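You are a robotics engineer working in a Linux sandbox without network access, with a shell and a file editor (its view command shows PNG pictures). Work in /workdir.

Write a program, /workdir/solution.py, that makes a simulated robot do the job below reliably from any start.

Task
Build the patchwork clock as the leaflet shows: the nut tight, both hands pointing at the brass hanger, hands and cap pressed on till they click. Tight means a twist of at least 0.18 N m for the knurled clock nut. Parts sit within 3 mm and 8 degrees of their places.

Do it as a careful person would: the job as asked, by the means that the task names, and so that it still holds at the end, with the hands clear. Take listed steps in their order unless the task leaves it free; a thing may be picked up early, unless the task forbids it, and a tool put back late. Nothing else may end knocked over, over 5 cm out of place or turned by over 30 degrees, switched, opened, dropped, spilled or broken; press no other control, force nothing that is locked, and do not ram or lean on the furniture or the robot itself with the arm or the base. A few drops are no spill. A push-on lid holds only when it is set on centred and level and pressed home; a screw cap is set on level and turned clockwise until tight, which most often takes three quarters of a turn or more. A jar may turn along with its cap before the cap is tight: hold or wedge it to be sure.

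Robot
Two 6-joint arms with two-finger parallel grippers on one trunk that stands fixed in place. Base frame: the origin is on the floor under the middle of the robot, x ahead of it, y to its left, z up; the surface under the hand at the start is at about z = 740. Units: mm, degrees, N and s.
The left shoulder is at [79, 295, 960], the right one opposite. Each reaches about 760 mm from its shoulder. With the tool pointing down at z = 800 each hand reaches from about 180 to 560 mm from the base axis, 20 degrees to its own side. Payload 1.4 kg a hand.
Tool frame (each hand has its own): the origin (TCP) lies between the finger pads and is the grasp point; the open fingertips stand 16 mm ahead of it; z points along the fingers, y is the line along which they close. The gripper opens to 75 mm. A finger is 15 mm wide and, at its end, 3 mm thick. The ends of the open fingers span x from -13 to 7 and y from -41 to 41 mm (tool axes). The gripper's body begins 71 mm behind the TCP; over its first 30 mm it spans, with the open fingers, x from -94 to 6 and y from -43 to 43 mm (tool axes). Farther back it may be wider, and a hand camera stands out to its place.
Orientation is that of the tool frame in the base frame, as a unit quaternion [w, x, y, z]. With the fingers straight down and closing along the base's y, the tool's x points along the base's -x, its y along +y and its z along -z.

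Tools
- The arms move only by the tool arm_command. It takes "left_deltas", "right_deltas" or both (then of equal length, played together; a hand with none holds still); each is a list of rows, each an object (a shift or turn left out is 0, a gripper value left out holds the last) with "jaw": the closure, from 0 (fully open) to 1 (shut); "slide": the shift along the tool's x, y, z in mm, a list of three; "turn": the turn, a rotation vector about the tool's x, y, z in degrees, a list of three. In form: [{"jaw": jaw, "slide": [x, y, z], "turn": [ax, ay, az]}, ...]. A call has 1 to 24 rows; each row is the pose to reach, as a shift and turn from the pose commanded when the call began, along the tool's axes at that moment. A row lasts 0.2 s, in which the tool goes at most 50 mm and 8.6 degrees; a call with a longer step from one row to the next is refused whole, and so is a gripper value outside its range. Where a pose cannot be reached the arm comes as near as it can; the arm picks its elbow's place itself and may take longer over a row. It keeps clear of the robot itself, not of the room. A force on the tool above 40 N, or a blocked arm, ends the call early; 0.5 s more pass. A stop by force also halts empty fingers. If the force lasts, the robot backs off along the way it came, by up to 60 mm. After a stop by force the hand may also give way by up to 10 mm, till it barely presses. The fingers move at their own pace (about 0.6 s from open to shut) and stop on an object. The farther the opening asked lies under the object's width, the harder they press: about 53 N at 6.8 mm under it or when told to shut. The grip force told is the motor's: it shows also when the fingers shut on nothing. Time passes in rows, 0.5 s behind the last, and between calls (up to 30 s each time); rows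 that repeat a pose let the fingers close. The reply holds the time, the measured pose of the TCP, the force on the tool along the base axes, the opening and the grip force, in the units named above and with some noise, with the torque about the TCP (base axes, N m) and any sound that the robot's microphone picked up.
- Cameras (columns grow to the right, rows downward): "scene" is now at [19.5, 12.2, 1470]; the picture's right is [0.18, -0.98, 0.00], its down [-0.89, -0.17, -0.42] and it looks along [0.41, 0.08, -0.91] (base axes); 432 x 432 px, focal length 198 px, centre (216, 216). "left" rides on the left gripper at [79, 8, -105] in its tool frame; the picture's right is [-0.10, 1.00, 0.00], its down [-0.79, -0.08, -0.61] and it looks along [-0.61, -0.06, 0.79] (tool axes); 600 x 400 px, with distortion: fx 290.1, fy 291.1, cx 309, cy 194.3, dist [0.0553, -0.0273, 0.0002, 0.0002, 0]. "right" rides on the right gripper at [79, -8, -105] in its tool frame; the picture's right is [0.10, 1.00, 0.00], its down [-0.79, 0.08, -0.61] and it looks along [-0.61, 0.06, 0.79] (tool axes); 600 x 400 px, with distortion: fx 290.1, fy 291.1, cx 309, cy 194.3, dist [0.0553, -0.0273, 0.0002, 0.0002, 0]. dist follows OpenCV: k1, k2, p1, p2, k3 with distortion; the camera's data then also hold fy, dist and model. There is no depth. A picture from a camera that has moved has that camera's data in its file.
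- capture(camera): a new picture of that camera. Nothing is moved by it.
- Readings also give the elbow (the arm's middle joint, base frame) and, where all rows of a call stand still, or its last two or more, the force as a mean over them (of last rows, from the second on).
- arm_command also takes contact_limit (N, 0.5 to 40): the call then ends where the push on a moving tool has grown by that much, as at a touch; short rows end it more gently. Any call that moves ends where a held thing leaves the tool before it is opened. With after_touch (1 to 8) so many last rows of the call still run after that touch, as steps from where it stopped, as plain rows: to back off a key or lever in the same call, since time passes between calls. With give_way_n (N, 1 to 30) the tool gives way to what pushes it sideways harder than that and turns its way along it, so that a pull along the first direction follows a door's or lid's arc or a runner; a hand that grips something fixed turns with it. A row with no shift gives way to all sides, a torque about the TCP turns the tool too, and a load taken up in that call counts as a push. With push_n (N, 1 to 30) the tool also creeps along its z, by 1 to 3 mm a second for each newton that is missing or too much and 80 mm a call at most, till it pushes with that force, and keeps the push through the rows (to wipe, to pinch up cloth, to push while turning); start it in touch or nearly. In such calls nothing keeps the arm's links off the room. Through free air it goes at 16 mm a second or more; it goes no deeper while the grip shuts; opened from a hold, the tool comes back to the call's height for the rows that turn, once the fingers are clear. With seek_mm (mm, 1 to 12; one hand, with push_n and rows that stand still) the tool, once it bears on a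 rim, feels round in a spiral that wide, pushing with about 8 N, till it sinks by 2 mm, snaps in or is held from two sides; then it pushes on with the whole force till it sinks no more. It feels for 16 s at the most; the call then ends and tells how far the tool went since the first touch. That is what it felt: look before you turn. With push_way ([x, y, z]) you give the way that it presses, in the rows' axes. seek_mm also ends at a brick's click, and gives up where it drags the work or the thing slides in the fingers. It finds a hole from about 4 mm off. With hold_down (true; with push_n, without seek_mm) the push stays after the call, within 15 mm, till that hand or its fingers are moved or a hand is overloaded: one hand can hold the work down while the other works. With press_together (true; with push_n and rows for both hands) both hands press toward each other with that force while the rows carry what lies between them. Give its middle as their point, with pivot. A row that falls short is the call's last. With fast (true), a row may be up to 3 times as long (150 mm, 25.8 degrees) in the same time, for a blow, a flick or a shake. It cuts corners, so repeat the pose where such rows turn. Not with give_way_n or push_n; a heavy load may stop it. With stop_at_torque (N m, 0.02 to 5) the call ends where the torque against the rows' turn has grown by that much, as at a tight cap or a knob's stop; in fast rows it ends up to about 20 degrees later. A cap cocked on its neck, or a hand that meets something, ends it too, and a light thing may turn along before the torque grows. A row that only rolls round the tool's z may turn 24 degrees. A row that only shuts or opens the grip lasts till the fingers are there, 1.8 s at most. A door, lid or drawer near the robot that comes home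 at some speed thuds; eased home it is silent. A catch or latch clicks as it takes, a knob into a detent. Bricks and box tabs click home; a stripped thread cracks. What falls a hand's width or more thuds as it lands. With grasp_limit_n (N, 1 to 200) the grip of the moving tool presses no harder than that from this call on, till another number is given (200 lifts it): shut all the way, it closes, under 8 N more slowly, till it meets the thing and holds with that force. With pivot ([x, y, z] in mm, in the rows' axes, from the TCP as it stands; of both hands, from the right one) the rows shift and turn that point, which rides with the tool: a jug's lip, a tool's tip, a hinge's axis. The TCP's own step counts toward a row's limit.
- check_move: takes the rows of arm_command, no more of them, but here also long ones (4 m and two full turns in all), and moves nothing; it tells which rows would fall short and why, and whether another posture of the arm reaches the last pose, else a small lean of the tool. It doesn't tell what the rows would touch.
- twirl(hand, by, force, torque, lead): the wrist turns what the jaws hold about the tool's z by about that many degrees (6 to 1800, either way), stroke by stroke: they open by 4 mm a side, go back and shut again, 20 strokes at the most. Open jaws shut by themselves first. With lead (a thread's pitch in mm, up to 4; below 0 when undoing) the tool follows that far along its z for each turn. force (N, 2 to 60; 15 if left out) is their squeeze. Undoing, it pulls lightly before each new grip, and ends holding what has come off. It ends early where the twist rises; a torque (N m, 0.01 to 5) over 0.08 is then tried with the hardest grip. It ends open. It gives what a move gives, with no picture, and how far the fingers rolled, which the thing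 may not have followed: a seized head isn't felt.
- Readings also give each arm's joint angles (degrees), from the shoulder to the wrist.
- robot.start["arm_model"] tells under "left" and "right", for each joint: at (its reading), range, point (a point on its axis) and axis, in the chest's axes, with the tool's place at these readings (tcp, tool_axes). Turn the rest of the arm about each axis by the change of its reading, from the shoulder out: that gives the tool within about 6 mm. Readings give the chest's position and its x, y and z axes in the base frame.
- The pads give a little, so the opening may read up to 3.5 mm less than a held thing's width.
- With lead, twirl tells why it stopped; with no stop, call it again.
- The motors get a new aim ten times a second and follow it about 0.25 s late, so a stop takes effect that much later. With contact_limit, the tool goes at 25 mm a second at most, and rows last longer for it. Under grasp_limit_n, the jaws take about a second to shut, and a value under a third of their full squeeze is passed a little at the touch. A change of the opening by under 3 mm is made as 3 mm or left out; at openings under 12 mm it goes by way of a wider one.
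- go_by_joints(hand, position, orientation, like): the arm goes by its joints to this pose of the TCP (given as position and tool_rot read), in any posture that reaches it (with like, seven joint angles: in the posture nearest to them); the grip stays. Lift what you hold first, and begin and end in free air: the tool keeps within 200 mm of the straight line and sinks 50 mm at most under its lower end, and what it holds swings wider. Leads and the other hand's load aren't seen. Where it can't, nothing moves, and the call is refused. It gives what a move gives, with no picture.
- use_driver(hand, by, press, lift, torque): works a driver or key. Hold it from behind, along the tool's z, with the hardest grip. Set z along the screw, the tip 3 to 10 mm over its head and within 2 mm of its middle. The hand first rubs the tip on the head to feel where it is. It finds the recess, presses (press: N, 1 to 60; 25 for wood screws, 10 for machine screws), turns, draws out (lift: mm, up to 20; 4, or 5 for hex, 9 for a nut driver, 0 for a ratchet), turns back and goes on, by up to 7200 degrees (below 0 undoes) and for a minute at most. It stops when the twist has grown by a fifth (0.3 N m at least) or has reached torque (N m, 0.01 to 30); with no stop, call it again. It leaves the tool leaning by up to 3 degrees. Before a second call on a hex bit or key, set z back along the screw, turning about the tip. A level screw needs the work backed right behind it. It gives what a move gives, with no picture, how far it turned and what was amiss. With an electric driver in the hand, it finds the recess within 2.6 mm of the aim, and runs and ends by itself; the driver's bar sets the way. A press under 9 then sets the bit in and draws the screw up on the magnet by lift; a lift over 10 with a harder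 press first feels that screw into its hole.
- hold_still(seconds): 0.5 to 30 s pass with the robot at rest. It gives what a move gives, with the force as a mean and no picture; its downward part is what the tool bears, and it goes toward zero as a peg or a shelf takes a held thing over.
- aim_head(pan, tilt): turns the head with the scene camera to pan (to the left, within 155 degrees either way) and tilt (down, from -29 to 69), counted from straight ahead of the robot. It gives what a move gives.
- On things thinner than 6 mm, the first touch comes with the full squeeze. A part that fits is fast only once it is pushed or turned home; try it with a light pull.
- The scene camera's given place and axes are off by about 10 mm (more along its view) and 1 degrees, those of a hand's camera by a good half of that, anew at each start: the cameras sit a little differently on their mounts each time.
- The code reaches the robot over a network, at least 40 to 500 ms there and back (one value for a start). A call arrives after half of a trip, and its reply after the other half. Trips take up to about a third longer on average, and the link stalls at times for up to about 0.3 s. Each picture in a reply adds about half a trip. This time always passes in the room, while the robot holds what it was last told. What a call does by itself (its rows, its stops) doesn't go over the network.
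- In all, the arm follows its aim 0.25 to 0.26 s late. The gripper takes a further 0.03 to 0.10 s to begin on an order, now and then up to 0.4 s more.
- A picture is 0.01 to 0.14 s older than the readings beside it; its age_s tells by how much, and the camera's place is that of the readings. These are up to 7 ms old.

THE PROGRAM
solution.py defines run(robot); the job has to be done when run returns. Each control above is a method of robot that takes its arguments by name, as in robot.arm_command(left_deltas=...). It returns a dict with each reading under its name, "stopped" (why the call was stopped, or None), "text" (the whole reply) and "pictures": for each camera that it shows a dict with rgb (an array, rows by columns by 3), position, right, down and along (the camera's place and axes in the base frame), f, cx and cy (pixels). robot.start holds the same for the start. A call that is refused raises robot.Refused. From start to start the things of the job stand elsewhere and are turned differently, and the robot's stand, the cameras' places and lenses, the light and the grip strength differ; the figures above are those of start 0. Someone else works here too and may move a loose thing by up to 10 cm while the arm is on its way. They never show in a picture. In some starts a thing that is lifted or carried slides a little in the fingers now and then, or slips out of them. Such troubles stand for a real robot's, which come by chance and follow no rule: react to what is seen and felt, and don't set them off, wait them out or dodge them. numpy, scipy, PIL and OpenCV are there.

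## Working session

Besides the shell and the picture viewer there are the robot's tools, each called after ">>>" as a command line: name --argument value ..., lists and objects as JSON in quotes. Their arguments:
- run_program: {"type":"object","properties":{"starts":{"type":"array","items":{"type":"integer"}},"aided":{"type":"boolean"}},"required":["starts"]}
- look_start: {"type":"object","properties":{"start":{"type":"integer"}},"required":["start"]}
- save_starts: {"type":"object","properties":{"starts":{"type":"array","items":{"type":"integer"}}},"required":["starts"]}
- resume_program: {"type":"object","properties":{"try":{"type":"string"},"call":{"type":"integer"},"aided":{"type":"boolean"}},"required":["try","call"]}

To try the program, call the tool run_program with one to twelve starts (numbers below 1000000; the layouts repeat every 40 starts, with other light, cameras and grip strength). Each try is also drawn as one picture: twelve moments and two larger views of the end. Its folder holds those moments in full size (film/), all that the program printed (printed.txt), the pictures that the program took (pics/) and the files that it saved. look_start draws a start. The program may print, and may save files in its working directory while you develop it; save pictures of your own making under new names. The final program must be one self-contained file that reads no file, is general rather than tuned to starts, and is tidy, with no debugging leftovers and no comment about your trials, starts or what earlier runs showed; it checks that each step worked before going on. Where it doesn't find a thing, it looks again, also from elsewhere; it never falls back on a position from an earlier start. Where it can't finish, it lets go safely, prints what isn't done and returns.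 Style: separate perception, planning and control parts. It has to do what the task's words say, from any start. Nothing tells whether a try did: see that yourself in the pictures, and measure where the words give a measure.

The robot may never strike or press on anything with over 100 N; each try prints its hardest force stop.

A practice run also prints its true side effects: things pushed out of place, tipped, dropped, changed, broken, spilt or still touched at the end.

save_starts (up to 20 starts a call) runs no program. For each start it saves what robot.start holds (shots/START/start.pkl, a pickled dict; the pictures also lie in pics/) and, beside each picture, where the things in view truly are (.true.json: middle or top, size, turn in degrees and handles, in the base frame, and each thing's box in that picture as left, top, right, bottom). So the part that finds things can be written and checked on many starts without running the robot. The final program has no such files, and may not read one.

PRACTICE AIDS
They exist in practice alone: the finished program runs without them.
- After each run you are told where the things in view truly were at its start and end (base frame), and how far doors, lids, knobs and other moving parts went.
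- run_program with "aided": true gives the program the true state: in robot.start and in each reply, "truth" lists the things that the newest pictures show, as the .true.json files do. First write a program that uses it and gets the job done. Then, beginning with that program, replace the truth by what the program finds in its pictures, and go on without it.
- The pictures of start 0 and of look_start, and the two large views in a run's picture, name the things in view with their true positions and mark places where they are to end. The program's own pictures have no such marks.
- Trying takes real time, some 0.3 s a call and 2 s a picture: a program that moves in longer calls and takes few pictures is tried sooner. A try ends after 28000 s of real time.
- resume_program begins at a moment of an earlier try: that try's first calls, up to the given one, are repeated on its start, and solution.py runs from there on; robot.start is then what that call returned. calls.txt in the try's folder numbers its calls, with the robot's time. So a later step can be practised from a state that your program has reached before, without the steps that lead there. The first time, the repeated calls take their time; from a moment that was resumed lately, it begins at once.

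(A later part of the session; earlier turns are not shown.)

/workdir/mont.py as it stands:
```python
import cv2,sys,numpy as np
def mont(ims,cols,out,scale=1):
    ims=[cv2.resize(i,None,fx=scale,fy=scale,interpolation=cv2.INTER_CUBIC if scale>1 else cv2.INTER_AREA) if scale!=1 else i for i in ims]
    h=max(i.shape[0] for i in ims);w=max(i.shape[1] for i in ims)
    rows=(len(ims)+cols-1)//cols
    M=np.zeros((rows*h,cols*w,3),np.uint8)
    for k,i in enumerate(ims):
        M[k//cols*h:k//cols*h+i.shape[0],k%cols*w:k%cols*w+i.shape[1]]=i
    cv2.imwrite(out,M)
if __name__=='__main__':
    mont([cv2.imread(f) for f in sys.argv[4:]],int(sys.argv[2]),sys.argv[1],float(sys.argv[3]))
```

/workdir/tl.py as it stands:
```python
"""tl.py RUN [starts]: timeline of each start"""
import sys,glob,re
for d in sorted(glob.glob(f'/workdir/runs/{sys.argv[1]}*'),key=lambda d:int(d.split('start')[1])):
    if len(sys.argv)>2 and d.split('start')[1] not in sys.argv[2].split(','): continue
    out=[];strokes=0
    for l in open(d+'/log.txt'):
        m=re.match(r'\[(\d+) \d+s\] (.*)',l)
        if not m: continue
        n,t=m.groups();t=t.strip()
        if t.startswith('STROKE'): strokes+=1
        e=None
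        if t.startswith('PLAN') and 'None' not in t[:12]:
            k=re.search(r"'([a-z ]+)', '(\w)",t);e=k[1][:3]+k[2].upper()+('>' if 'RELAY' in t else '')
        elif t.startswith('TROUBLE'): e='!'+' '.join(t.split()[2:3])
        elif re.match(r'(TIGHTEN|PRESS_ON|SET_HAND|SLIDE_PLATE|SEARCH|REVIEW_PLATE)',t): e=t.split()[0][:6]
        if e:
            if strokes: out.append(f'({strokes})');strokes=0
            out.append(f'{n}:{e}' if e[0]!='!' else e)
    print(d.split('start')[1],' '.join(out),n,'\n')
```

```bash
cd /workdir && sed -n 1,380p src/f_task.py
```

```text
# ======================================================================== the job


class Hold:
    """A part in the fingers: its pose on the tool, and how surely its height there is known."""

    def __init__(self, arm, part, grip, pose, height_spread):
        self.arm, self.part, self.kind, self.grip = arm, part, part.kind, grip
        self.pose = self.expected = pose
        self.height_spread, self.width, self.agreement = height_spread, arm.opening, 0.0

    @property
    def is_empty(self):
        return self.arm.opening < 0.55 * self.width

    @property
    def where(self):
        return self.arm.tool @ self.pose

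    def tool_for(self, pose):
        return pose @ self.pose.inverse()

    def correct_height(self, error):
        """Takes a height found by touch. The camera can only have erred along its line of sight."""
        sight = self.pose.p - self.arm.mount.p
        self.pose = self.expected = self.pose.shifted(sight * error / (self.arm.tool.R[2] @ sight))
        self.height_spread = 0.25

    def fit(self, view, behind, start, spread, reaches):
        start = view.tool @ start
        closing, up = view.tool.R[:, 1], start.R[:, 2]
        axes = nearest_rotation(np.column_stack([np.cross(closing, up), closing, up]))
        return fit_part(view, self.kind, start, spread, behind, reaches, axes)

    def measure(self, view, behind=()):
        """Refits the part in the fingers, allowing for its having slid; behind: solids that may hide some of it."""
        spin = 0.1 if self.kind.is_round else 4
        fit = self.fit(view, behind, self.expected, [1.5, 0.6, self.height_spread, 0.7, 1.5, spin], (4, 3, 2))
        if fit.agreement < max(0.8 * self.agreement, 0.5):
            starts = [Pose([x, 0, z]) @ self.pose for x in (-5, 0, 5) for z in (0, 5)]
            slid = max((self.fit(view, behind, start, [4, 0.6, 3, 2, 8, 2 * spin], (9, 5, 3, 2)) for start in starts),
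                       key=lambda f: f.agreement)
            if slid.agreement > fit.agreement + 0.1:
                fit, self.expected, self.height_spread = slid, view.tool.inverse() @ slid.pose, 1.5
        if fit.agreement < 0.35:
            raise Trouble(f"the {self.kind.name} does not show in the fingers")
        self.pose, self.agreement = view.tool.inverse() @ fit.pose, max(fit.agreement, 0.9 * self.agreement)


class Builder:
    """Builds the clock step by step, checking each step in the hand cameras' pictures."""

    NUT_PRESS = 14.0                    # N; pressed down so hard, the plate does not turn along with the nut
    NUT_TWIST = 0.3                     # N m, well over what counts as tight
    GRIPPED_PUSH = 28                   # N; about here a part slides in the fingers
    HAND_SKEW = 8.0                     # degrees by which a hand may miss the hanger
    TURNS = 9                           # the most that are spent on one part
    LANDINGS = 4                        # how often a part is brought down on its seat before it is gripped anew

    def __init__(self, robot):
        self.arms = [Arm(robot, side) for side in ("left", "right")]
        self.scene = Scene()
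        self.hold = None
        self.haven = None               # where the held part can be put back
        self.last_seen = None           # where to begin looking for a part that has gone missing

    # ---------------------------------------------------------------- moving about

    def travel(self, arm, tool, opening=None):
        load = [filled(self.hold.pose(s), 3) for s in self.hold.kind.solids] if self.hold else []
        if not arm.in_step:
            arm.get_in_step()
        jaw = None if opening is None else 1 - opening / FULL_OPENING
        arm.follow(air_path(self.scene, arm, tool, load), jaw=jaw)

    def park(self, arm):
        home = Pose([250, -380 * arm.kin.sign, 930], TOOL_DOWN)
        if np.linalg.norm(arm.tool.p - home.p) > 25:
            self.travel(arm, home, FULL_OPENING)

    def use(self, arm):
        for other in self.arms:
            if other is not arm:
                self.park(other)
                other.in_step = False       # a stop of one arm resets the other's command too

    # ---------------------------------------------------------------- finding things

    def look_at(self, arm, target, distance):
        poses = view_poses(self.scene, arm, np.array(target, float), distance, 860)
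        if not poses:
            return None
        self.use(arm)
        self.travel(arm, poses[0][0], FULL_OPENING)
        return arm.look()

    def sweep(self, arm, shift=0.0):
        """Pictures of this arm's half of the table."""
        targets = [(x, 420) for x in (220, 350, 490, 660)] + [(x, 120) for x in (660, 490, 350, 220)]
        views = [self.look_at(arm, [x + shift, -arm.kin.sign * (y + shift), TABLE_HEIGHT], max(340, x - 200))
                 for x, y in targets]
        return [view for view in views if view]

    def take_stock(self):
        """Looks over the table, calibrates both arms on the plate and lists the parts."""
        scene, views, under_hands = self.scene, {}, [arm.tool.p for arm in self.arms]
        for arm in self.arms:
            views[arm] = self.sweep(arm)
            arm.white = np.median([table_colour(view.raw) for view in views[arm]], axis=0)
            arm.mount = fit_fingers(views[arm][:3], arm.mount)
            views[arm] = [View(v.picture, v.reading, v.tool, arm.mount, v.opening, arm.white) for v in views[arm]]
        for _ in range(3):
            if self.calibrate(views):
                break
            views = {arm: self.sweep(arm, 45) for arm in self.arms}
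        else:
            raise Trouble("the plate is nowhere to be seen")
        self.list_parts([view for arm in self.arms for view in views[arm]], KINDS)
        scene.spread = np.float32([*under_hands, *(part.pose.p for part in scene.loose), *scene.plate(PLATE_DISC)])[:, :2].copy()

    def calibrate(self, views):
        """Finds the plate in each arm's pictures and adds more of it; tells whether these agree on the arms' errors.

        The arm that looks first also looks last, so that it shows if the plate is moved in between.
        """
        scene, shots, sightings = self.scene, [], []
        found = [find_plate(view, [450, 0], 320) for arm in self.arms for view in views[arm]]
        if not any(found):
            return False
        scene.plate = max(filter(None, found), key=lambda fit: fit.points).pose
        for arm in self.arms[::-1]:
            poses = [pose for distance in (260, 330, 420, 500)
                     for pose in view_poses(scene, arm, scene.level_plate.p, distance, 870)[:25]]
            shots += [(arm, tool) for tool in varied(poses, 6, lambda tool, q: q * [2, 1, 1, 1, 1.5, 0.5])]
        for arm, tool in shots + shots[2:3]:
            self.use(arm)
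            self.travel(arm, tool)
            views[arm].append(arm.look())
        for arm, view in ((arm, view) for arm in self.arms for view in views[arm]):
            fit = find_plate(view, scene.plate.p, 130)
            if fit and fit.agreement > 0.6 and fit.visible > 0.5:
                fit.pose = nearest_hour(fit.pose, scene.plate.yaw)
                sightings.append((arm, view, fit))
        models, plate, agreeing = calibrate(self.arms, sightings)
        if (len(agreeing) < len(sightings) - 1 or any((abs(kin.offsets) > 7 * kin.OFFSET_SPREADS).any() for kin in models)
                or any(sum(arm is seen_by for seen_by, _, _ in agreeing) < 4 for arm in self.arms)
                or any(view is views[self.arms[-1]][-1] for _, view, _ in set(sightings) - set(agreeing))):
            return False
        hanger = sum(hanger_votes(view, fit.pose) for _, view, fit in agreeing).argmax()
        scene.plate = plate @ Pose(R=PETAL_SEATS[hanger].R)
        for arm, kin in zip(self.arms, models):
            arm.kin = kin
            for view in views[arm]:
                view.place(kin.forward(view.reading + kin.offsets), arm.mount)
        return True

    def list_parts(self, views, kinds):
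        """Adds the likeliest sightings of these kinds to the loose parts, as many as are missing."""
        scene = self.scene
        for kind, pose in gather_sightings(views, kinds, scene.level_plate, scene.plate_solids()):
            if scene.missing(kind) and all(flat_distance(pose.p, part.pose.p) > 20 for part in scene.loose):
                scene.loose.append(Part(kind, pose))

    def look_around(self, target, count=3):
        """Pictures of a place from several sides."""
        for arm in sorted(self.arms, key=lambda arm: flat_distance(arm.kin.base, target)):
            poses = [pose for distance in (270, 340, 430)
                     for pose in view_poses(self.scene, arm, target, distance, 860)[:30]]
            if len(poses) > 3:
                self.use(arm)
                views = []
                for tool in varied(poses, count, lambda tool, q: tool.R @ SIGHT_LINE):
                    self.travel(arm, tool, FULL_OPENING)
                    views.append(arm.look())
                return views
        return []

    def inspect(self, kind, place):
        """Looks closely around a place for missing parts of a kind, however they lie."""
        scene, views = self.scene, self.look_around(place)
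        for pose in find_strays(views, kind, scene.alike(kind))[:scene.missing(kind)]:
            pose = right_side_up(views, kind, pose, UP if self.last_seen is None else self.last_seen.R[:, 2])
            if pose.tilt < 20 and pose(kind.middle)[2] < TABLE_HEIGHT + kind.height / 2 + 3.5:
                pose = level_pose([*pose.p[:2], TABLE_HEIGHT], pose.yaw)
            seats = [seat for seat in scene.free_seats(kind) if np.linalg.norm(scene.plate(seat.p) - pose.p) < 7
                     and self.shows_seated(self.plate_sightings(views), kind, seat)]
            if seats:
                scene.built.append((kind, seats[0]))
            else:
                scene.loose.append(Part(kind, pose))
        self.list_parts(views, [kind])

    def search(self, kind):
        """Finds the missing parts of a kind: where something was last lost, on the plate, or anywhere else."""
        scene = self.scene
        for place in (self.last_seen, scene.level_plate):
            if scene.missing(kind) and place is not None:
                self.inspect(kind, np.array([*place.p[:2], TABLE_HEIGHT + 15]))
        self.last_seen = None
        for shift, arm in itertools.product((0, 45), self.arms):
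            if scene.missing(kind):
                views = self.sweep(arm, shift)
                self.list_parts(views, [kind])
                for pose in find_strays(views, kind, scene.alike(kind))[:3]:
                    if scene.missing(kind):
                        self.inspect(kind, pose.p)
        if not any(part.kind is kind for part in scene.loose) and scene.free_seats(kind):
            raise Trouble(f"the {kind.name} is nowhere to be seen")

    def review_plate(self):
        """Finds the plate anew and strikes off the parts that no longer sit on it."""
        scene = self.scene
        for _ in range(2):
            views = self.look_around(scene.level_plate.p)
            plate = plate_in_views(views, scene.plate, scene.built)
            if plate is None:
                continue
            before, scene.plate = scene.plate, plate
            if flat_distance(before.p, scene.plate.p) < 30:
                sightings = self.plate_sightings(views)
                for kind, seat in scene.doubtful():
                    if sightings and not self.shows_seated(sightings, kind, seat) and kind not in scene.fast:
                        scene.built.remove((kind, seat))
                        scene.skews.pop(kind, None)
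                return
        raise Trouble("the plate is nowhere to be seen")

    def plate_sightings(self, views):
        """The pictures that show the plate, each with the plate's pose as seen in it."""
        scene = self.scene
        fits = [refit_plate(view, scene.level_plate, scene.built) for view in views]
        return [(view, fit.pose) for view, fit in zip(views, fits) if fit.agreement > 0.5]

    def shows_seated(self, sightings, kind, seat):
        """Whether any of the sightings shows a part on its seat. Notes how well a hand points."""
        scene, skews = self.scene, []
        slack = 0 if kind.is_petal or kind in scene.fast else (FREE_DROPS[kind] - seat.p[2]) / 2
        for view, plate in sightings:
            pose = plate @ seat.raised(slack)
            seen = seated_pose(view, kind, pose, scene.screens(plate, kind, pose, view.camera.p))
            if seen is not None:
                skews.append(wrap(seen.yaw - pose.yaw))
        if skews and kind.is_hand:
            scene.skews[kind] = float(np.median(skews))
        return bool(skews)

    def check_seat(self, arm, kind, seat):
        """Makes sure, from above a part that the arm has just left, that it sits in its place."""
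        view = arm.look()
        self.sight_plate(view)
        if not self.shows_seated([(view, self.scene.plate)], kind, seat) and kind not in self.scene.fast:
            raise Trouble(f"the {kind.name} does not seem to sit in its place")

    def sight_part(self, arm, part):
        """Finds a part from the pose in which the arm hovers over it."""
        view, known = arm.look(), part.pose
        self.last_seen = known
        if part.on_table:
            fits = find_parts(view, part.kind, TABLE_HEIGHT, lambda p: flat_distance(p, known.p) < 130)
            fits = [fit for fit in fits if all(flat_distance(fit.pose.p, other.pose.p) > 20
                                               for other in self.scene.loose if other is not part)]
        else:
            fits = [fit_part(view, part.kind, known, [6, 6, 2, 5, 5, 6], (), (10, 6, 3, 2))]
            fits = [fit for fit in fits if fit.agreement > 0.35]
        if not fits:
            self.scene.loose.remove(part)
            raise Moved(f"the {part.kind.name} is no longer there")
        pose = min(fits, key=lambda fit: flat_distance(fit.pose.p, known.p)).pose
        if not part.on_table:
            part.pose, change = pose, known.step_to(pose)
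            if np.linalg.norm(change[:3]) > 8 or np.linalg.norm(change[3:]) > 10:
                raise Moved(f"the {part.kind.name} has moved")
            return pose
        part.pose = level_pose([*pose.p[:2], TABLE_HEIGHT], known.yaw if part.kind.is_round else pose.yaw)
        if shows_slot(view, part.kind, part.kind.overturned(pose)) > 0.5:
            part.pose = part.kind.overturned(part.pose)
            raise Moved(f"the {part.kind.name} lies upside down")
        if flat_distance(pose.p, known.p) > 15 or abs(wrap(part.pose.yaw - known.yaw)) > 8:
            raise Moved(f"the {part.kind.name} has moved")
        return Pose(pose.p, part.pose.R)

    def sight_plate(self, view, near=False):
        """Refits the plate as this arm sees it now."""
        scene = self.scene
        others = self.hold.kind.at(view.tool @ self.hold.pose) if self.hold else []
        fits = []
        if near:
            fits.append(fit_plate(view, scene.plate, [2, 2, 1.5, 0.3, 0.3, 0.5], scene.built, others, (5, 3, 2)))
        if not fits or fits[0].agreement < 0.7:
            fits.append(refit_plate(view, scene.level_plate, scene.built, others))
        fit = max(fits, key=lambda fit: fit.agreement)
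        if fit.agreement < 0.5 or fit.points < 40:
            raise Trouble("the plate is not where it was")
        scene.plate = fit.pose

    def observe(self, near=True):
        """One picture for both the held part and the plate."""
        hold, view = self.hold, self.hold.arm.look()
        self.sight_plate(view, near)
        hold.measure(view, self.scene.screens(self.scene.plate, hold.kind, hold.where, view.camera.p))

    # ---------------------------------------------------------------- taking up and setting down

    def straddle(self, arm, kind, pose, on_part, tips):
        """Lands the open fingertips on the table, centred on a small part, and gives that part's pose."""
        for _ in range(3):
            goal = (pose @ on_part).raised(-tips)(FINGERTIP)
            arm.poise(FINGERTIP, goal, (1.0, 5.0), 0.7)
            arm.sink(FINGERTIP, goal[2] - 4)
            view = arm.look()
            table = arm.tool(np.vstack(finger_points(PAD_OUTLINE, arm.opening)))[:, 2].min()
            start = Pose(view.on_plane(view.project(pose.p), table)[0], pose.R)
            fit = fit_part(view, kind, start, [2, 2, 0.1, 0.3, 0.3, 0.1 if kind.is_round else 2], (), (5, 3, 2))
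            pose = fit.pose if fit.agreement > 0.45 else start
            miss = arm.tool.inverse()((pose @ on_part).raised(-tips)(FINGERTIP))
            if abs(miss[0]) < 1.2:
                break
        return pose

    def pick(self, part, stance):
        arm, grip, kind = stance.arm, stance.grip, part.kind
        on_part = part.pose.inverse() @ stance.tool
        self.use(arm)
        self.travel(arm, stance.hover, grip.opening)
        pose = self.sight_part(arm, part)
        tool = pose @ on_part
        away = UP - tool.R[:, 1] * tool.R[2, 1]
        rise = np.vstack(kind.at(pose))[:, 2].max() + 6 - tool(PAD_OUTLINE)[:, 2].min()
        arm.line(tool.shifted(away * max(rise, kind.height + 4)), 7)
        fit = fit_part(arm.look(), kind, pose, [3, 3, kind.depth_spread, 0.3, 0.3, 0.1 if kind.is_round else 3], (), (8, 4, 2))
        if fit.visible > 0.5:
            if fit.agreement < (0.45 if part.on_table else 0.25):
                raise Moved(f"the {kind.name} has moved")
            pose = fit.pose
        tool = pose @ on_part
        arm.line(tool.shifted(6 * away), 3)
        self.scene.loose.remove(part)
        by_touch = part.on_table and not kind.is_petal
        if by_touch:
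            pose = self.straddle(arm, kind, pose, on_part, grip.tips)
        else:
            arm.poise(FINGERTIP, tool(FINGERTIP), (-1.0, 1.0), 1.0)
        arm.squeeze(20 if kind.is_petal or kind is MEDALLION else 200)
        if not grip.span - (5 if grip.exact else 22) < arm.opening < grip.span + (2 if grip.exact else 12):
            raise Trouble(f"the fingers missed the {kind.name}")
        held = arm.tool.inverse() @ pose
        held.p[1] = on_part.inverse().p[1]
        self.hold = Hold(arm, part, grip, held, 0.25 if by_touch else 1.0)
        if fit.visible > 0.8 and part.on_table and not by_touch:
            self.hold.measure(arm.look())
            self.hold.expected = self.hold.pose
        arm.rise(24, 1)

    def release(self, gap=8.0):
        hold, self.hold = self.hold, None
        self.last_seen = hold.where
        hold.arm.relax()
        hold.arm.open(hold.width + gap)
        hold.arm.rise(HOVER)

    def set_down(self, pose, blindly=False):
        """Puts the held part on the table. Unless it was seen to sit well in the fingers, it must be found anew."""
        hold, arm = self.hold, self.hold.arm
        self.travel(arm, hold.tool_for(pose.raised(24)))
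        if not blindly:
            hold.measure(arm.look())
        arm.line(hold.tool_for(pose.raised(5 if blindly else 3)))
        arm.sink(hold.pose.p, pose.p[2] - 5)
        if not blindly:
            self.scene.loose.append(Part(hold.kind, level_pose([*hold.where.p[:2], TABLE_HEIGHT], hold.where.yaw)))
        self.release(12)

    # ---------------------------------------------------------------- fitting parts

    def feel_for(self, search, point, mouth, depth, strokes):
        """Slides a point of the held part to and fro on a rim; tells whether it sank into the mouth beside it.

        mouth: where on the plate that seems to be; depth: how far the part can sink there.
```

```bash
cd /workdir && sed -n 381,750p src/f_task.py
```

```text
        """
        hold, arm, scene = self.hold, self.hold.arm, self.scene
        push, corrections = (5.5, (0, 1.5)) if hold.kind.is_petal else (7.5, (-1, 1))

        def offset():
            return scene.plate.inverse()(hold.where(point)) - mouth

        search.start = None
        for count in range(strokes + 1):
            if count:
                handy = scene.plate.R.T @ np.cross(UP, hold.where(point) - arm.kin.base)
                shift = search.next_stroke(offset(), handy / np.linalg.norm(handy))
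                arm.drag(hold.pose(point), scene.plate.R[:, :2] @ shift, search.pull)
            arm.wiggle(hold.pose(point), push)
            if offset()[2] + arm.YIELD * push < -0.7 * depth - 0.5:
                return True
            if hold.kind.is_petal:
                self.observe()
            else:
                self.sight_plate(arm.look(), near=True)
            if not -0.5 * depth < offset()[2] < 4:
                return offset()[2] < 0
            if not count:
                hold.correct_height(np.clip(-offset()[2], *corrections))
        return False

    def fit_petal(self, seat, stance):
        """Lands the held petal a little to the side of its neighbours, and feels for its rib from there."""
        hold, arm, scene = self.hold, self.hold.arm, self.scene
        held_seat = scene.level_plate.inverse() @ stance.pose
        slot = np.array([-6.8 if held_seat.tilt > 1 else 3.7, 0, 0])
        depth = RIB_HEIGHT - held_seat(slot)[2]
        mouth, search = held_seat.raised(depth), Search(0.4, 2.0)
        neighbours = [other for _, other in scene.built if flat_distance(other.p, seat.p) < 30]
        aim = target = mouth.shifted(sum((seat.p - other.p) / 20 + 2.5 * seat.R[:, 0] for other in neighbours))
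        self.travel(arm, hold.tool_for((scene.plate @ aim).raised(18)))
        for _ in range(self.LANDINGS):
            self.observe(near=False)
            arm.line(hold.tool_for(scene.plate @ aim.raised(2.5)), 4, free=False)
            arm.sink(hold.pose(slot), scene.plate(mouth(slot))[2] - 4)
            if self.feel_for(search, slot, mouth(slot), depth, 5):
                break
            miss = scene.plate.inverse()(hold.where(slot)) - target(slot)
            if miss[2] > 4:
                aim = aim.shifted(-0.6 * miss * [1, 1, 0])
            arm.rise(14)
        else:
            raise Trouble(f"the {hold.kind.name} does not go onto its rib")
        self.release(6)
        scene.built.append((hold.kind, seat))
        self.check_seat(arm, hold.kind, seat)

    def aim_at_shaft(self, stance):
        """Brings the held part to just over the tip of the shaft."""
        hold, arm, scene = self.hold, self.hold.arm, self.scene
        turn = scene.level_plate.R.T @ stance.pose.R
        self.travel(arm, hold.tool_for(scene.plate @ Pose(UP * (SHAFT_HEIGHT + 17), turn)))
        self.observe(near=False)
        for height in (9, 3):
            arm.line(hold.tool_for(scene.plate @ Pose(UP * (SHAFT_HEIGHT + height), turn)), 3, free=height > 5)
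            self.observe()

    def thread_on(self):
        """Takes the held part down over each step of the shaft that its hole fits; tells whether it got to the end."""
        kind = self.hold.kind
        clearances = {top: kind.hole - radius for radius, top in SHAFT_STEPS if radius < kind.hole}
        for _ in range(len(clearances) + 2):
            rest = self.lower(centring=self.height_held() > min(clearances) - 1)
            level = min([*clearances, FREE_DROPS[kind]], key=lambda level: abs(level - rest))
            if level not in clearances:
                self.sight_plate(self.hold.arm.look())
                return self.height_held() < level + 3 and flat_distance(self.hold.where.p, self.scene.plate(UP * rest)) < 3.5
            if not self.feel_for(Search(max(clearances[level], 0.35), 1.8), np.zeros(3), UP * level, 3.0, 10):
                break
        return False

    def lower(self, centring):
        """Takes the held part down along the shaft until it rests on something; gives its height over the plate."""
        hold, plate = self.hold, self.scene.plate
        while True:
            here = plate.inverse()(hold.where.p)
            shift = -6 * UP - centring * here * [1, 1, 0]
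            hold.arm.line(hold.arm.tool.shifted(plate.R @ shift), 1.6, free=False)
            if self.height_held() > here[2] - 1.5:
                return self.height_held()

    def fit_on_shaft(self, seat, stance):
        hold, arm, scene, kind = self.hold, self.hold.arm, self.scene, self.hold.kind
        arm.sounds = ""
        for _ in range(self.LANDINGS):
            self.aim_at_shaft(stance)
            if self.thread_on() or arm.heard_click:
                break
            arm.rise(SHAFT_HEIGHT + 12 - self.height_held())
        else:
            raise Trouble(f"the {kind.name} does not go down the shaft")
        for _ in range(3 * kind.is_hand):
            skew = wrap(hold.where.yaw - scene.plate.yaw)
            if abs(skew) < 2 or arm.heard_click:
                break
            arm.twist(hold.pose.p, -skew, 2)
            self.sight_plate(arm.look(), near=True)
        if kind is NUT:
            arm.twist(hold.pose.p, -40, 8)
        elif kind is not MEDALLION and self.push_till_click(arm, hold.pose.p, self.GRIPPED_PUSH):
            scene.fast.add(kind)
        self.release()
        scene.built.append((kind, seat))
        self.check_seat(arm, kind, seat)

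    @staticmethod
    def push_till_click(arm, point, most):
        """Presses a point of the tool down harder and harder, up to so many N; tells whether something clicked."""
        try:
            for force in range(8, most + 1, 5):
                if not arm.heard_click:
                    arm.press(point, -force * UP)
            arm.let_up(point)
        except Stopped:
            arm.get_in_step()
        return arm.heard_click

    def press_on(self, kind):
        """Presses a part that sits on the shaft home with both fingertips."""
        scene = self.scene
        stance = plan_press(scene, self.arms, kind)
        if stance is None:
            raise Trouble(f"the {kind.name} is out of reach")
        arm, start = stance.arm, scene.level_plate.inverse() @ stance.tool
        tips = stance.tool.inverse()(stance.pose(UP * kind.height))
        self.use(arm)
        self.travel(arm, (scene.plate @ start).raised(HOVER), stance.grip.span)
        self.sight_plate(arm.look())
        for height in (22, 8):
            arm.line((scene.plate @ start).raised(height), 3)
            self.sight_plate(arm.look(), near=True)
            arm.poise(tips, scene.plate(start(tips)), (height - 3, height + 3), 0.8)
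        arm.sink(tips, scene.plate(start(tips))[2] - 2)
        arm.sounds = ""
        clicked = self.push_till_click(arm, tips, HARDEST_PUSH)
        arm.rise(HOVER)
        if not clicked:
            raise Trouble(f"the {kind.name} does not click")
        scene.fast.add(kind)
        arm.open(32)
        self.check_seat(arm, kind, SEATS[kind][0])

    def reach_down(self, stance, opening):
        """Takes the open fingers down to a stance at the shaft; gives that stance's tool pose on the plate."""
        arm, scene = stance.arm, self.scene
        on_plate = scene.level_plate.inverse() @ stance.tool
        self.use(arm)
        self.travel(arm, (scene.plate @ on_plate).raised(HOVER + 8), opening)
        self.sight_plate(arm.look())
        arm.line((scene.plate @ on_plate).raised(2), 4)
        return on_plate

    def grip_on_shaft(self, stance, force):
        """Centres the open fingers on the shaft and shuts them; gives the gripped thing's middle on the tool."""
        arm, scene = stance.arm, self.scene
        self.sight_plate(arm.look(), near=True)
        place = scene.plate(UP * (stance.pose.p[2] - FACE_HEIGHT))
        arm.poise(stance.grip.tool.inverse().p, place, (-1.2, 1.0), 2.0)
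        arm.squeeze(force)
        if abs(arm.opening - stance.grip.span + 1.2) > 3:
            raise Trouble("the fingers missed their hold at the shaft")
        return arm.tool.inverse()(place) * [1, 0, 1]

    @staticmethod
    def let_go(arm, opening, height=HOVER):
        arm.relax()
        arm.open(opening)
        arm.rise(height)

    def set_hand(self, kind):
        """Turns a hand that sits loosely on the shaft until it points at the hanger."""
        scene, seat = self.scene, SEATS[kind][0]
        found = seat_stances(scene, self.arms, kind, seat @ level_pose(UP, scene.skews[kind]))
        if not found:
            raise Trouble(f"the {kind.name} is out of reach")
        arm = found[0].arm
        self.reach_down(found[0], 32)
        middle = self.grip_on_shaft(found[0], 200)
        arm.twist(middle, -scene.skews[kind], 2)
        self.let_go(arm, 32)
        self.check_seat(arm, kind, seat)

    def snug_up(self, arm, middle):
        """Turns the gripped nut on by a few degrees at a time; tells whether it resists as a tight one does."""
        arm.press(middle, -self.NUT_PRESS * UP)
        for _ in range(5):
            if arm.kin.margin(arm.q) < 8:
                break
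            arm.twist(middle, -7, self.NUT_PRESS)
            if arm.twist_felt > self.NUT_TWIST:
                return arm.opening > 2 * NUT.radius - 4.5
        return False

    def tighten(self):
        """Turns the nut stroke by stroke, pressing the plate onto the table, until it is tight."""
        scene = self.scene
        stance, stroke = plan_strokes(scene, self.arms)
        if stance is None:
            raise Trouble("the nut is out of reach")
        arm, start = stance.arm, self.reach_down(stance, 40)
        for _ in range(3000 // stroke):
            middle, first = self.grip_on_shaft(stance, 200), arm.tool
            arm.press(middle, -self.NUT_PRESS * UP)
            try:
                arm.twist(middle, -stroke, self.NUT_PRESS, stop_at_torque=0.2)
            except Stopped:
                arm.get_in_step()
                if self.snug_up(arm, middle):
                    break
            arm.relax()
            arm.open(40)
            back = (bearing(first.R[:, 1]) - bearing(arm.tool.R[:, 1]) + 60) % 360 - 60
            arm.twist(middle, back, shift=scene.plate(start(middle)) - arm.tool(middle))
        else:
            raise Trouble("the nut does not go tight")
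        scene.fast.add(NUT)
        self.let_go(arm, 40)

    def slide_plate(self, place):
        """Takes the plate by its middle and slides it over the table."""
        scene = self.scene
        stance = plan_slide(scene, self.arms, place)
        if stance is None:
            raise Trouble("the plate is out of reach")
        arm, span = stance.arm, stance.grip.span
        self.reach_down(stance, min(span + 26, FULL_OPENING))
        self.grip_on_shaft(stance, 30)
        held, shift = arm.tool.inverse() @ scene.plate, (place - scene.plate.p) * [1, 1, 0]
        arm.line(arm.tool.shifted(shift * (1 + 5 / np.linalg.norm(shift))), 4, free=False)
        scene.plate = arm.tool @ held
        self.let_go(arm, span + 18, HOVER + 8)
        self.review_plate()

    def height_held(self):
        return (self.scene.plate.inverse() @ self.hold.where).p[2]

    def plan(self, kind, seats):
        """The best next carry that the robot's own body is not in the way of."""
        scene = self.scene
        while True:
            plan = plan_carry(scene, self.arms, [part for part in scene.loose if part.kind is kind], seats)
            if plan is None:
                self.last_seen = next(part.pose for part in scene.loose if part.kind is kind)
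                scene.loose = [part for part in scene.loose if part.kind is not kind]
                raise Trouble(f"the {kind.name} is out of reach")
            self.use(plan.start.arm)
            blocked = [s for s in (plan.start, plan.end) if s.cramp
                       and not s.arm.can_reach([s.hover, s.tool.raised(18), s.tool.shifted([-4, 0, -3])], s.grip.opening)]
            if not blocked:
                return plan
            scene.blocked += blocked

    def carry(self, kind):
        """Takes a part of this kind to its seat, or to a place from which that can be done."""
        if self.scene.missing(kind):
            self.search(kind)
            if not self.scene.free_seats(kind):
                return
        self.carry_out(self.plan(kind, self.scene.free_seats(kind)))

    def carry_out(self, plan):
        self.haven = plan.start.pose if plan.part.on_table else plan.end.pose
        self.scene.setbacks.append(plan.start)
        self.pick(plan.part, plan.start)
        self.scene.setbacks[-1] = plan.end
        if plan.seat is None:
            self.set_down(plan.end.pose, blindly=not plan.part.on_table or plan.end.pose.tilt > 1)
        elif plan.part.kind.is_petal:
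            self.fit_petal(plan.seat, plan.end)
        else:
            self.fit_on_shaft(plan.seat, plan.end)
        self.scene.setbacks.pop()

    def make_room(self):
        """Does one thing toward a better place for the plate, if it needs one; tells whether it did."""
        scene = self.scene
        place, in_the_way = plan_shift(scene, self.arms)
        if place is None:
            return False
        for part in in_the_way:
            plan = plan_righting(scene, part, pick_stances(scene, self.arms, part), [place])
            if plan:
                self.carry_out(plan)
                return True
        self.slide_plate(place)
        return True

    def free_hands(self):
        """Backs both hands out of whatever they were doing; a part still held goes back onto the table."""
        for arm in self.arms:
            if not arm.in_step:
                arm.get_in_step()
            hold = self.hold if self.hold and self.hold.arm is arm else None
            if hold and not hold.is_empty:
                arm.rise(max(FACE_HEIGHT + SHAFT_HEIGHT + 8 - hold.where.p[2], 10) if not hold.kind.is_petal else 15)
                self.set_down(self.haven, blindly=True)
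            elif hold:
                self.last_seen, self.hold = hold.where, None
            if arm.tool(FINGERTIP)[2] < FACE_HEIGHT + SHAFT_HEIGHT + 10:
                if arm.opening < FULL_OPENING - 5:
                    arm.open(arm.opening + 6)
                arm.rise(HOVER)

    def work_on(self, kind, turn):
        """Does the next thing toward finishing a step. A hand can't be turned once it has clicked home."""
        if self.scene.free_seats(kind):
            if not self.make_room():
                self.carry(kind)
        elif kind is NUT:
            self.tighten()
        elif abs(self.scene.skews.get(kind, 0)) > min(3.5 + 0.5 * turn, self.HAND_SKEW - 1):
            self.set_hand(kind)
        else:
            self.press_on(kind)

    def build(self):
        """Works on the first unfinished step until all are done, sorting things out after each setback."""
        scene, turns, in_doubt = self.scene, dict.fromkeys(KINDS, 0), False
        while scene.unfinished():
            kind = scene.unfinished()[0]
            turns[kind] += 1
            if turns[kind] > self.TURNS * kind.count:
                raise Trouble(f"there is no headway with the {kind.name}")
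            try:
                if in_doubt:
                    self.free_hands()
                    self.review_plate()
                    in_doubt = False
                if scene.unfinished()[:1] == [kind]:
                    self.work_on(kind, turns[kind])
                in_doubt = kind.is_petal and MEDALLION in scene.unfinished()[:1]
            except Trouble as trouble:
                print(f"{trouble}; trying again")
                in_doubt = in_doubt or not isinstance(trouble, Moved)

    def report(self):
        left = [f"fitting the {kind.name}" for kind in self.scene.unfinished()]
        left += [f"pointing the {kind.name}" for kind, skew in self.scene.skews.items() if abs(skew) > self.HAND_SKEW]
        return "not done: " + ", ".join(left) if left else "the clock is built"

    def withdraw(self):
        """Leaves both hands empty and clear of the work."""
        for _ in range(3):
            try:
                self.free_hands()
                for arm in self.arms:
                    self.park(arm)
                return
            except Trouble as trouble:
                print(trouble)


def run(robot):
    builder = Builder(robot)
    try:
        builder.take_stock()
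        builder.build()
    except Trouble as trouble:
        print(f"stopping: {trouble}")
    builder.withdraw()
    print(builder.report())
```

```bash
cd /workdir && cat src/e_control.py
```

```text
# ======================================================================== control


class Trouble(Exception):
    """A step did not go as planned."""


class Stopped(Trouble):
    """The robot ended a move early."""


class Moved(Trouble):
    """A loose part is not where it was seen."""


class Arm:
    """One arm, driven joint by joint so that friction and springiness can be made up for."""

    FRICTION = np.array([0.4, 0.33, 0.33, 0.65, 0.7, 0.62])     # degrees by which an unloaded joint trails its command
    LINK_MASSES = np.array([1.0, 1.0, 1.2])                     # kg: upper arm, forearm and hand
    STIFFNESS = np.array([80.0, 80, 80, 10, 10, 10])            # N m per radian
    LEAST_STEP = np.array([0.55, 0.7, 0.8, 0.65, 0.6, 0.6])     # the least by which each is sure to break loose
    YIELD = 0.2                                                 # mm for each N that the readings sink beyond the fingers
    PLAY = 0.12                                                 # degrees lost between a motor and its link
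    BASE, SHOULDER, PITCH = TRIMMERS = [0, 1, 3]                # the joints that make the fine moves

    def __init__(self, robot, side):
        self.robot, self.side, self.kin = robot, side, Kinematics(side)
        self.sounds = ""
        self.note(robot.start)
        picture = robot.start["pictures"][side]
        axes = nearest_rotation(np.column_stack([picture["right"], picture["down"], picture["along"]]))
        self.mount = self.kin.as_read(self.reading).inverse() @ Pose(picture["position"], axes)
        self.white = table_colour(picture["rgb"])
        self.command = self.reading.copy()
        self.in_step = False                                    # whether self.command is known to be the robot's
        self.way = np.zeros(6)                                  # the way each joint was last driven
        self.bias = np.zeros(6)                                 # command less reading where a joint is slack
        self.lag = np.zeros(6)                                  # how much more than its friction it trails in a move
        self.step_lag = np.full(6, -0.05)                       # and in a short step

    def note(self, reply):
        """Takes the readings of a reply; the joint angles are refined by the finer reading of the tool's pose."""
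        side, kin = self.side, self.kin
        q = kin.joints_from_reading(reply[side + "_joint angles"])
        error = kin.as_read(q).step_to(Pose(reply[side + "_position"], from_quaternion(reply[side + "_tool_rot"])))
        weight = np.repeat([10.0, 20.0], 3)
        rows = np.vstack([kin.jacobian(q) * weight[:, None], 25 * np.eye(6)])
        self.reading = q + np.linalg.lstsq(rows, np.r_[error * weight, np.zeros(6)], rcond=None)[0]
        self.opening = float(np.clip(reply[side + "_grip_width"], 0, FULL_OPENING))
        self.force = np.array(reply.get(side + "_mean force", reply[side + "_wrist_force"]))
        self.torque = np.array(reply[side + "_ft_torque"])
        self.sounds += reply.get("text", "")

    @property
    def q(self):
        return self.reading + self.kin.offsets

    @property
    def tool(self):
        return self.kin.forward(self.q)

    @property
    def slack(self):
        """The command under which no joint pushes either way."""
        return self.reading + self.bias

    @property
    def twist_felt(self):
        """The clockwise twist (N m) beyond the last joint's friction: the lesser of two ways to reckon it."""
        spring = np.radians(self.command - self.slack)[5] * self.STIFFNESS[5]
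        return min(spring, self.torque[2]) - np.radians(self.FRICTION[5]) * self.STIFFNESS[5]

    @property
    def heard_click(self):
        return "snap" in self.sounds or "click" in self.sounds

    def friction(self, q=None):
        """Degrees by which each joint trails its command; the shoulder and the elbow the more, the more they bear."""
        tool, points, axes = self.kin.chain(self.q if q is None else q)
        middles = (points[[1, 2, 4]] + [points[2], points[3], tool.p]) / 2
        moments = [self.LINK_MASSES[j - 1:] @ np.cross(axes[j], middles[j - 1:] - points[j])[:, 2] for j in (1, 2)]
        return self.FRICTION + np.r_[0, 0.0012 * np.abs(moments), 0, 0, 0]

    def look(self):
        reply = self.robot.capture(camera=self.side)
        self.sounds += reply["text"]
        return View(reply["pictures"][self.side], self.reading, self.tool, self.mount, self.opening, self.white)

    @staticmethod
    def row(change):
        return {"slide": change.p.tolist(), "turn": to_rotvec(change.R).tolist()}

    def rows_through(self, commands):
        """The commands, with as many between them as keep each row within the robot's limits."""
        kin, rows = self.kin, [self.command]
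        for command in np.clip(commands, kin.low - [0, 0, 6, 1, 1, 1], kin.high + 1):
            for count in itertools.count(int((abs(command - rows[-1]) / [8, 8, 8, 6, 6, 8]).max()) + 1):
                between = np.linspace(rows[-1], command, count + 1)
                poses = [kin.forward(q) for q in between]
                steps = np.array([a.step_to(b) for a, b in zip(poses, poses[1:])]).reshape(-1, 2, 3)
                if (np.linalg.norm(steps, axis=2) < [43, 7.7]).all():
                    break
            rows += list(between[1:])
        return rows[1:]

    def send(self, commands, jaw=None, **options):
        """Plays joint commands as rows of tool poses."""
        while len(commands):
            commands, origin = self.rows_through(commands), self.kin.as_read(self.command).inverse()
            rows, commands = commands[:24], commands[24:]
            deltas = [self.row(origin @ self.kin.as_read(row)) for row in rows]
            if jaw is not None:
                deltas[0]["jaw"] = float(jaw)
            try:
                reply = self.robot.arm_command(**{self.side + "_deltas": deltas}, **options)
            except self.robot.Refused as refusal:
                raise Trouble(f"a move of the {self.side} arm was refused: {refusal}")
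            self.note(reply)
            self.command = rows[-1]
            if reply["stopped"]:
                self.command, self.way, self.in_step = self.slack, np.zeros(6), False
                raise Stopped(f"the {self.side} arm stopped: {reply['stopped']}")
            if "out of reach" in reply["text"]:
                self.get_in_step()
            if "leant on" in reply["text"]:
                raise Trouble(f"the {self.side} arm has touched something")

    def can_reach(self, tools, opening):
        """Asks the robot whether its body leaves the way clear to these poses, coming from farther out."""
        origin = self.kin.as_read(self.command).inverse()
        way = [Pose([340, tools[0].p[1], 900], tools[0].R), *tools]
        rows = [self.row(origin @ self.kin.as_read(self.kin.inverse(tool) - self.kin.offsets)) for tool in way]
        rows[0]["jaw"] = 1 - opening / FULL_OPENING
        return "robot's body" not in self.robot.check_move(**{self.side + "_deltas": rows})["text"]

    def get_in_step(self):
        """Gives the arm an absolute command for where it stands, so that its command is known again."""
        command = np.clip(self.slack, self.kin.low + 1, self.kin.high - 1)
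        pose = self.kin.as_read(command)
        try:
            self.note(self.robot.go_by_joints(hand=self.side, position=pose.p.tolist(), orientation=to_quaternion(pose.R),
                                              like=self.kin.reading_from_joints(command)))
        except self.robot.Refused:
            command = self.command
        self.command, self.way, self.in_step = command, np.zeros(6), True

    def lead(self, path):
        """Commands, a row for each joint waypoint, that lead each joint by its friction and the wrist by a row."""
        at, commands = self.reading, []
        first = command = np.clip(self.command, self.slack - self.friction(), self.slack + self.friction())
        for q in path:
            goal = q - self.kin.offsets
            moves = abs(goal - at) > 0.08
            self.way = np.where(moves, np.sign(goal - at), self.way)
            at = np.where(moves, goal, at)
            command = np.where(moves, goal + self.bias + self.way * (self.friction(q) + self.lag), command)
            commands.append(command)
        commands = np.array([first] + commands)
        commands[:-1, 3:] = commands[1:, 3:]
        return list(commands)

    def learn(self, lag, error, gain):
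        """Shares the error of each driven joint out between its bias and its lag."""
        self.bias[:] = np.clip(self.bias + gain / 2 * error, -0.5, 0.5)
        lag[:] = np.clip(lag + gain / 2 * self.way * error, -0.35, 0.35)

    def follow(self, path, rest=3, jaw=None, learning=True):
        before, commands = self.reading, self.lead(path)
        self.send(commands + commands[-1:] * rest, jaw)
        if rest >= 3 and learning:
            error = np.clip(self.command - self.slack - self.way * (self.friction() + self.lag), -0.4, 0.4)
            self.learn(self.lag, error * ((self.reading - before) * self.way > 0.5), 0.3)

    def line(self, goal, step=5.0, free=True):
        """Takes the tool straight to a pose, by so many millimetres a row; free: whether it is sure to touch nothing."""
        start = self.tool
        change = start.step_to(goal)
        turns = self.kin.nearest(goal, FINGERTIP) - self.q
        count = int(max(np.linalg.norm(change[:3]), 4 * abs(turns[:5]).max(), abs(turns[5])) / step) + 1
        self.follow([self.kin.nearest(start.nudged(change * share), FINGERTIP)
                     for share in np.linspace(0, 1, count + 1)[1:]], learning=free)

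    def relax(self):
        self.send([self.slack] * 2)
        self.way = np.zeros(6)

    def rise(self, height, rest=3):
        """Lets go of any push and goes straight up, gently at first."""
        start = self.tool
        heights = [h for h in (1, 2.5, 5, 8) if h < height] + list(np.arange(12, height, 7)) + [height]
        path = [self.kin.nearest(start.raised(h), FINGERTIP) for h in heights]
        self.relax()
        self.follow(path, rest)

    def step(self, turns, ways):
        """Turns joints a little, each arriving the given way, if need be after backing off. The rest stay slack."""
        slack, goal, friction = self.slack, self.reading + turns, self.friction()
        run_up = np.maximum(self.LEAST_STEP - turns * ways, 0)
        backs = (run_up > 0) & (ways != 0)
        backs[self.SHOULDER] &= ways[self.SHOULDER] > 0
        away = slack - backs * ways * (np.maximum(run_up, self.LEAST_STEP) + friction + self.lag)
        there = slack + turns + ways * (friction + self.step_lag)
        self.send([away] * (2 if backs.any() else 1) + [there] * 4 + [slack + turns])
        self.way = ways
        self.learn(self.step_lag, np.clip(goal - self.reading, -0.3, 0.3) * abs(ways), 0.4)

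    def trims(self, point, place):
        """The turns of the trimming joints that take a point on the tool to a place, and the shift by each degree."""
        here, turns = self.tool(point), np.zeros(6)
        rates = self.kin.jacobian(self.q, here)[:3]
        turns[self.TRIMMERS] = np.linalg.solve(rates[:, self.TRIMMERS], place - here)
        return turns, rates

    def misses(self, point, place):
        """For each joint, its share in how far a point on the tool would miss a place if the shoulder lowered it."""
        turns, rates = self.trims(point, place)
        lowering = rates[:, self.SHOULDER] / rates[2, self.SHOULDER]
        return abs(turns) * np.linalg.norm(rates - np.outer(lowering, rates[2]), axis=0)

    def poise(self, point, place, gaps, tolerance, retreat=UP):
        """Hovers so that the shoulder alone will land a point of the tool on a place.

        gaps: the least and the greatest height over it; retreat: the way in which there is room to back off.
        """
        learnt = self.bias.copy(), self.step_lag.copy()
        for leeway in [0] * 6 + [0.3, 0.3, 0.6, 1, 1.5]:
            turns, rates = self.trims(point, place)
            drop = -rates[2, self.SHOULDER]
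            gap, ways = turns[self.SHOULDER] * drop, np.zeros(6)
            if gaps[0] - leeway <= gap <= gaps[1] + leeway:
                ways = np.where(np.asarray(retreat) @ rates > 0, -1.0, 1.0)
                ways *= self.misses(point, place) > tolerance + leeway
                if not ways.any():
                    return
            else:
                turns[self.SHOULDER] -= np.mean(gaps) / drop
                ways[self.SHOULDER] = np.sign(turns[self.SHOULDER])
            self.step(turns * abs(ways), ways)
        self.bias, self.step_lag = learnt
        raise Trouble(f"something is in the way of the {self.side} hand")

    def sink(self, point, height):
        """Lowers a point on the tool to a height, or against what stops it, by the shoulder alone."""
        here, start = self.tool(point), self.slack
        self.way = np.eye(6)[self.SHOULDER]
        start += self.way * (self.friction() + self.lag)
        goal = start + self.way * (height - here[2]) / self.kin.jacobian(self.q, here)[2, self.SHOULDER]
        self.send(list(np.linspace(start, goal, int(abs(height - here[2]) / 3) + 2)) + [goal] * 2)

    def wind_up(self, point, force, torque=(0, 0, 0), q=None):
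        """By how much each joint's command must lead for a point on the tool to push (N) and twist (N m) so hard."""
        q = self.q if q is None else q
        J = self.kin.jacobian(q, self.kin.forward(q)(point))
        return np.degrees((np.degrees(J[:3].T @ force) / 1000 + J[3:].T @ torque) / self.STIFFNESS)

    def ease_to(self, goal, rows=3):
        self.send(list(np.linspace(self.command, goal, rows + 1)[1:]) + [goal] * 2)

    def drag(self, point, shift, pull):
        """Slides a point of the tool over what it rests on, pressing lightly, against a friction of so many N."""
        turns, _ = self.trims(point, self.tool(point) + shift)
        self.way = np.sign(turns)
        self.way[self.SHOULDER] = -1 if turns[self.SHOULDER] < -0.15 else 1
        turns[[self.BASE, self.PITCH]] += self.PLAY * self.way[[self.BASE, self.PITCH]]
        resting = self.slack + self.wind_up(point, -2.0 * UP)
        eased = resting - self.friction() * np.eye(6)[self.SHOULDER]
        goal = (resting + turns + self.wind_up(point, pull * shift / np.linalg.norm(shift))
                + self.way * (self.friction() + self.lag))
        self.send([eased] + list(np.linspace(eased, goal, 4)) + [goal] * 2)

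    def wiggle(self, point, push):
        """Presses a point of the tool down and sways it round, so that what has caught in a mouth slides in."""
        self.way = np.eye(6)[self.SHOULDER]
        pressing = self.slack + self.wind_up(point, -push * UP) + self.way * self.friction()
        sways = np.array([self.wind_up(point, 2.0 * rot_z(angle)[:, 0]) for angle in range(0, 480, 60)])
        driven = [self.BASE, self.PITCH]
        sways[:, driven] *= 1 + self.FRICTION[driven] / abs(sways[:, driven]).max(0)
        self.send([(self.command + pressing) / 2, pressing, *(pressing + sways), pressing, pressing])

    def press(self, point, force, torque=(0, 0, 0), rows=3):
        spring = self.wind_up(point, force, torque)
        self.way = np.sign(spring) * (abs(spring) > 0.3)
        self.ease_to(self.slack + spring + np.clip(spring, -0.5, 0.5) * [0, 1, 1, 0, 0, 0], rows)

    def let_up(self, point):
        """Takes a hard push off gradually."""
        self.press(point, -3 * UP, rows=6)

    def twist(self, point, angle, push=0.0, shift=np.zeros(3), **options):
        """Turns the tool about the upright through a point on it, while that point pushes down or shifts."""
        start, axis = self.tool, Pose(self.tool(point))
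        path = [self.kin.nearest(axis @ level_pose(shift * min(4 * share, 1), angle * share) @ axis.inverse() @ start, point)
                for share in np.linspace(0, 1, int(abs(angle) / 7) + 2)[1:]]
        commands = [command + self.wind_up(point, -push * UP, q=q) for command, q in zip(self.lead(path), [self.q] + path)]
        self.send(commands + commands[-1:] * 2, **options)

    def open(self, opening):
        self.send([self.command] * 2, 1 - min(opening, FULL_OPENING) / FULL_OPENING)

    def squeeze(self, force):
        self.send([self.command] * 4, 1, grasp_limit_n=force)
```

```bash
cd /workdir && python tl.py 037 15 5 2; W=220 ./lg 037_start15 "PLAN|TROUBLE|SHIFT|plate|LOOSE|loose" 0 330 | head -60; cat dev.py
```

```text
15 148:SLIDE_ 165:REVIEW 172:redR> 197:redR> 216:redR> 236:redR> 256:redR> 276:redR> 297:redR> 318:redR> 337:redR> 359:redR> 378:redR> 397:redR> 416:redR> 436:redR> 456:redR> 476:redR> 495:redR> 526 

[148 332s] offsets [[ 0.03, 0.9 , 0.05, 2.96, 0.63, -4.52], [ 0.32, 0.63, 0.34, 2.11, -1.22, 3.78]] plate [610.53 184.03 763.5 ] -5.316267572856061
[154 367s] fit plate ag 0.98 n 361 vis 0.57
[154 367s] plate [ 1.34 -1.79 0.72 -0. -0.13 -0.02]
[156 371s] fit plate ag 0.99 n 524 vis 0.71
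[156 371s] plate [-0.72 0.74 -0.15 0.23 0.01 0.04]
[172 413s] fit plate ag 1.00 n 368 vis 0.84
[172 413s] fit plate ag 0.99 n 231 vis 0.94
[172 413s] fit plate ag 0.94 n 357 vis 0.83
[172 413s] fit plate ag 1.00 n 368 vis 0.84
[172 413s] fit plate ag 0.99 n 231 vis 0.94
[172 413s] fit plate ag 0.94 n 358 vis 0.83
[172 413s] PLAN (red petal, right, lean, 20, exact, True, cramp 0, from, [ 536.84, -337.12, 740. ], to, [ 310., -140., 740.], RELAY, q, [ -6., 50., -5., 33., 15., -48.], [ 38., 24., 40., 26., -19., 88.] 0.3s
[197 465s] PLAN (red petal, right, lean, 20, exact, True, cramp 0, from, [ 308.44, -140.8 , 740. ], to, [ 310., -140., 740.], RELAY, q, [ 38., 24., 41., 26., -19., 88.], [ 38., 24., 40., 26., -19., 88.] 0.4s
[216 496s] PLAN (red petal, right, lean, 20, exact, True, cramp 0, from, [ 306.73, -141.19, 740. ], to, [ 310., -140., 740.], RELAY, q, [ 38., 23., 41., 26., -19., 88.], [ 38., 24., 40., 26., -19., 88.] 0.3s
[236 529s] PLAN (red petal, right, lean, 20, exact, True, cramp 0, from, [ 306.78, -141.68, 740. ], to, [ 310., -140., 740.], RELAY, q, [ 38., 23., 41., 26., -19., 88.], [ 38., 24., 40., 26., -19., 88.] 0.4s
[256 563s] PLAN (red petal, right, lean, 20, exact, True, cramp 0, from, [ 307.43, -141.17, 740. ], to, [ 310., -140., 740.], RELAY, q, [ 38., 23., 41., 26., -19., 88.], [ 38., 24., 40., 26., -19., 88.] 0.3s
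[276 596s] PLAN (red petal, right, lean, 20, exact, True, cramp 0, from, [ 306.57, -141.24, 740. ], to, [ 310., -140., 740.], RELAY, q, [ 38., 23., 41., 26., -19., 88.], [ 38., 24., 40., 26., -19., 88.] 0.4s
[297 631s] PLAN (red petal, right, lean, 20, exact, True, cramp 0, from, [ 306.77, -141.51, 740. ], to, [ 310., -140., 740.], RELAY, q, [ 38., 23., 41., 26., -19., 88.], [ 38., 24., 40., 26., -19., 88.] 0.3s
[318 666s] PLAN (red petal, right, lean, 20, exact, True, cramp 0, from, [ 306.9 , -141.13, 740. ], to, [ 310., -140., 740.], RELAY, q, [ 38., 23., 41., 26., -19., 88.], [ 38., 24., 40., 26., -19., 88.] 0.4s
import glob,pickle,json,sys
_src=''.join(open(f).read() for f in sorted(glob.glob('/workdir/src/*.py')))
exec(compile(_src,'SRC','exec'))
open('/workdir/tmp/SRC.py','w').write(_src)
from mont import mont
np.set_printoptions(precision=2,suppress=True,linewidth=200)
def rundir(run): return sorted(glob.glob(f'/workdir/runs/{run}*'),key=len)[0]
def load(run): return pickle.load(open(glob.glob(f'/workdir/runs/{run}*/log.pkl')[0],'rb'))
def draw(view,items,scale=3):
    im=cv2.resize(np.ascontiguousarray(view.raw[...,::-1]),None,fx=scale,fy=scale,interpolation=cv2.INTER_CUBIC)
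    for solids,pose,col in items:
        for s in solids:
            u=(view.project(pose(s))+.5)*scale-.5
            cv2.polylines(im,[cv2.convexHull(np.round(np.clip(u,-9000,9000)*8).astype(np.int32))],True,col,1,cv2.LINE_AA,3)
    return im
def crop(im,view,p,w,h,scale=3):
    u=(view.project(p)*scale).astype(int);x=int(np.clip(u[0]-w//2,0,im.shape[1]-w));y=int(np.clip(u[1]-h//2,0,im.shape[0]-h));return im[y:y+h,x:x+w]
exec(open('/workdir/harness.py').read())
def replies(run):
    f=open(rundir(run)+'/replies.pkl','rb');out={}
    while True:
        try: n,name,kw,r=pickle.load(f)
        except EOFError: return out
        r['name'],r['kw']=name,kw
        if name=='capture': r={**{k:v for k,v in out[n-1].items() if k.startswith(('left','right'))},**r}
        out[n]=r
def state(run,n): return load_state(open(f'{rundir(run)}/state_{n}.pkl','rb').read())
def view_of(arm,r):
    arm.note(r);p=dict(r['pictures'][arm.side]);p['rgb']=cv2.imdecode(p['rgb'],1)
    return View(p,arm.reading,arm.tool,arm.mount,arm.opening,arm.white)
import os,re as _re
def checkpoints(run): return sorted(int(_re.search(r'\d+',f)[0]) for f in os.listdir(rundir(run)) if f.startswith('state'))
def state_before(run,n): return state(run,max(c for c in checkpoints(run) if c<=n))
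```

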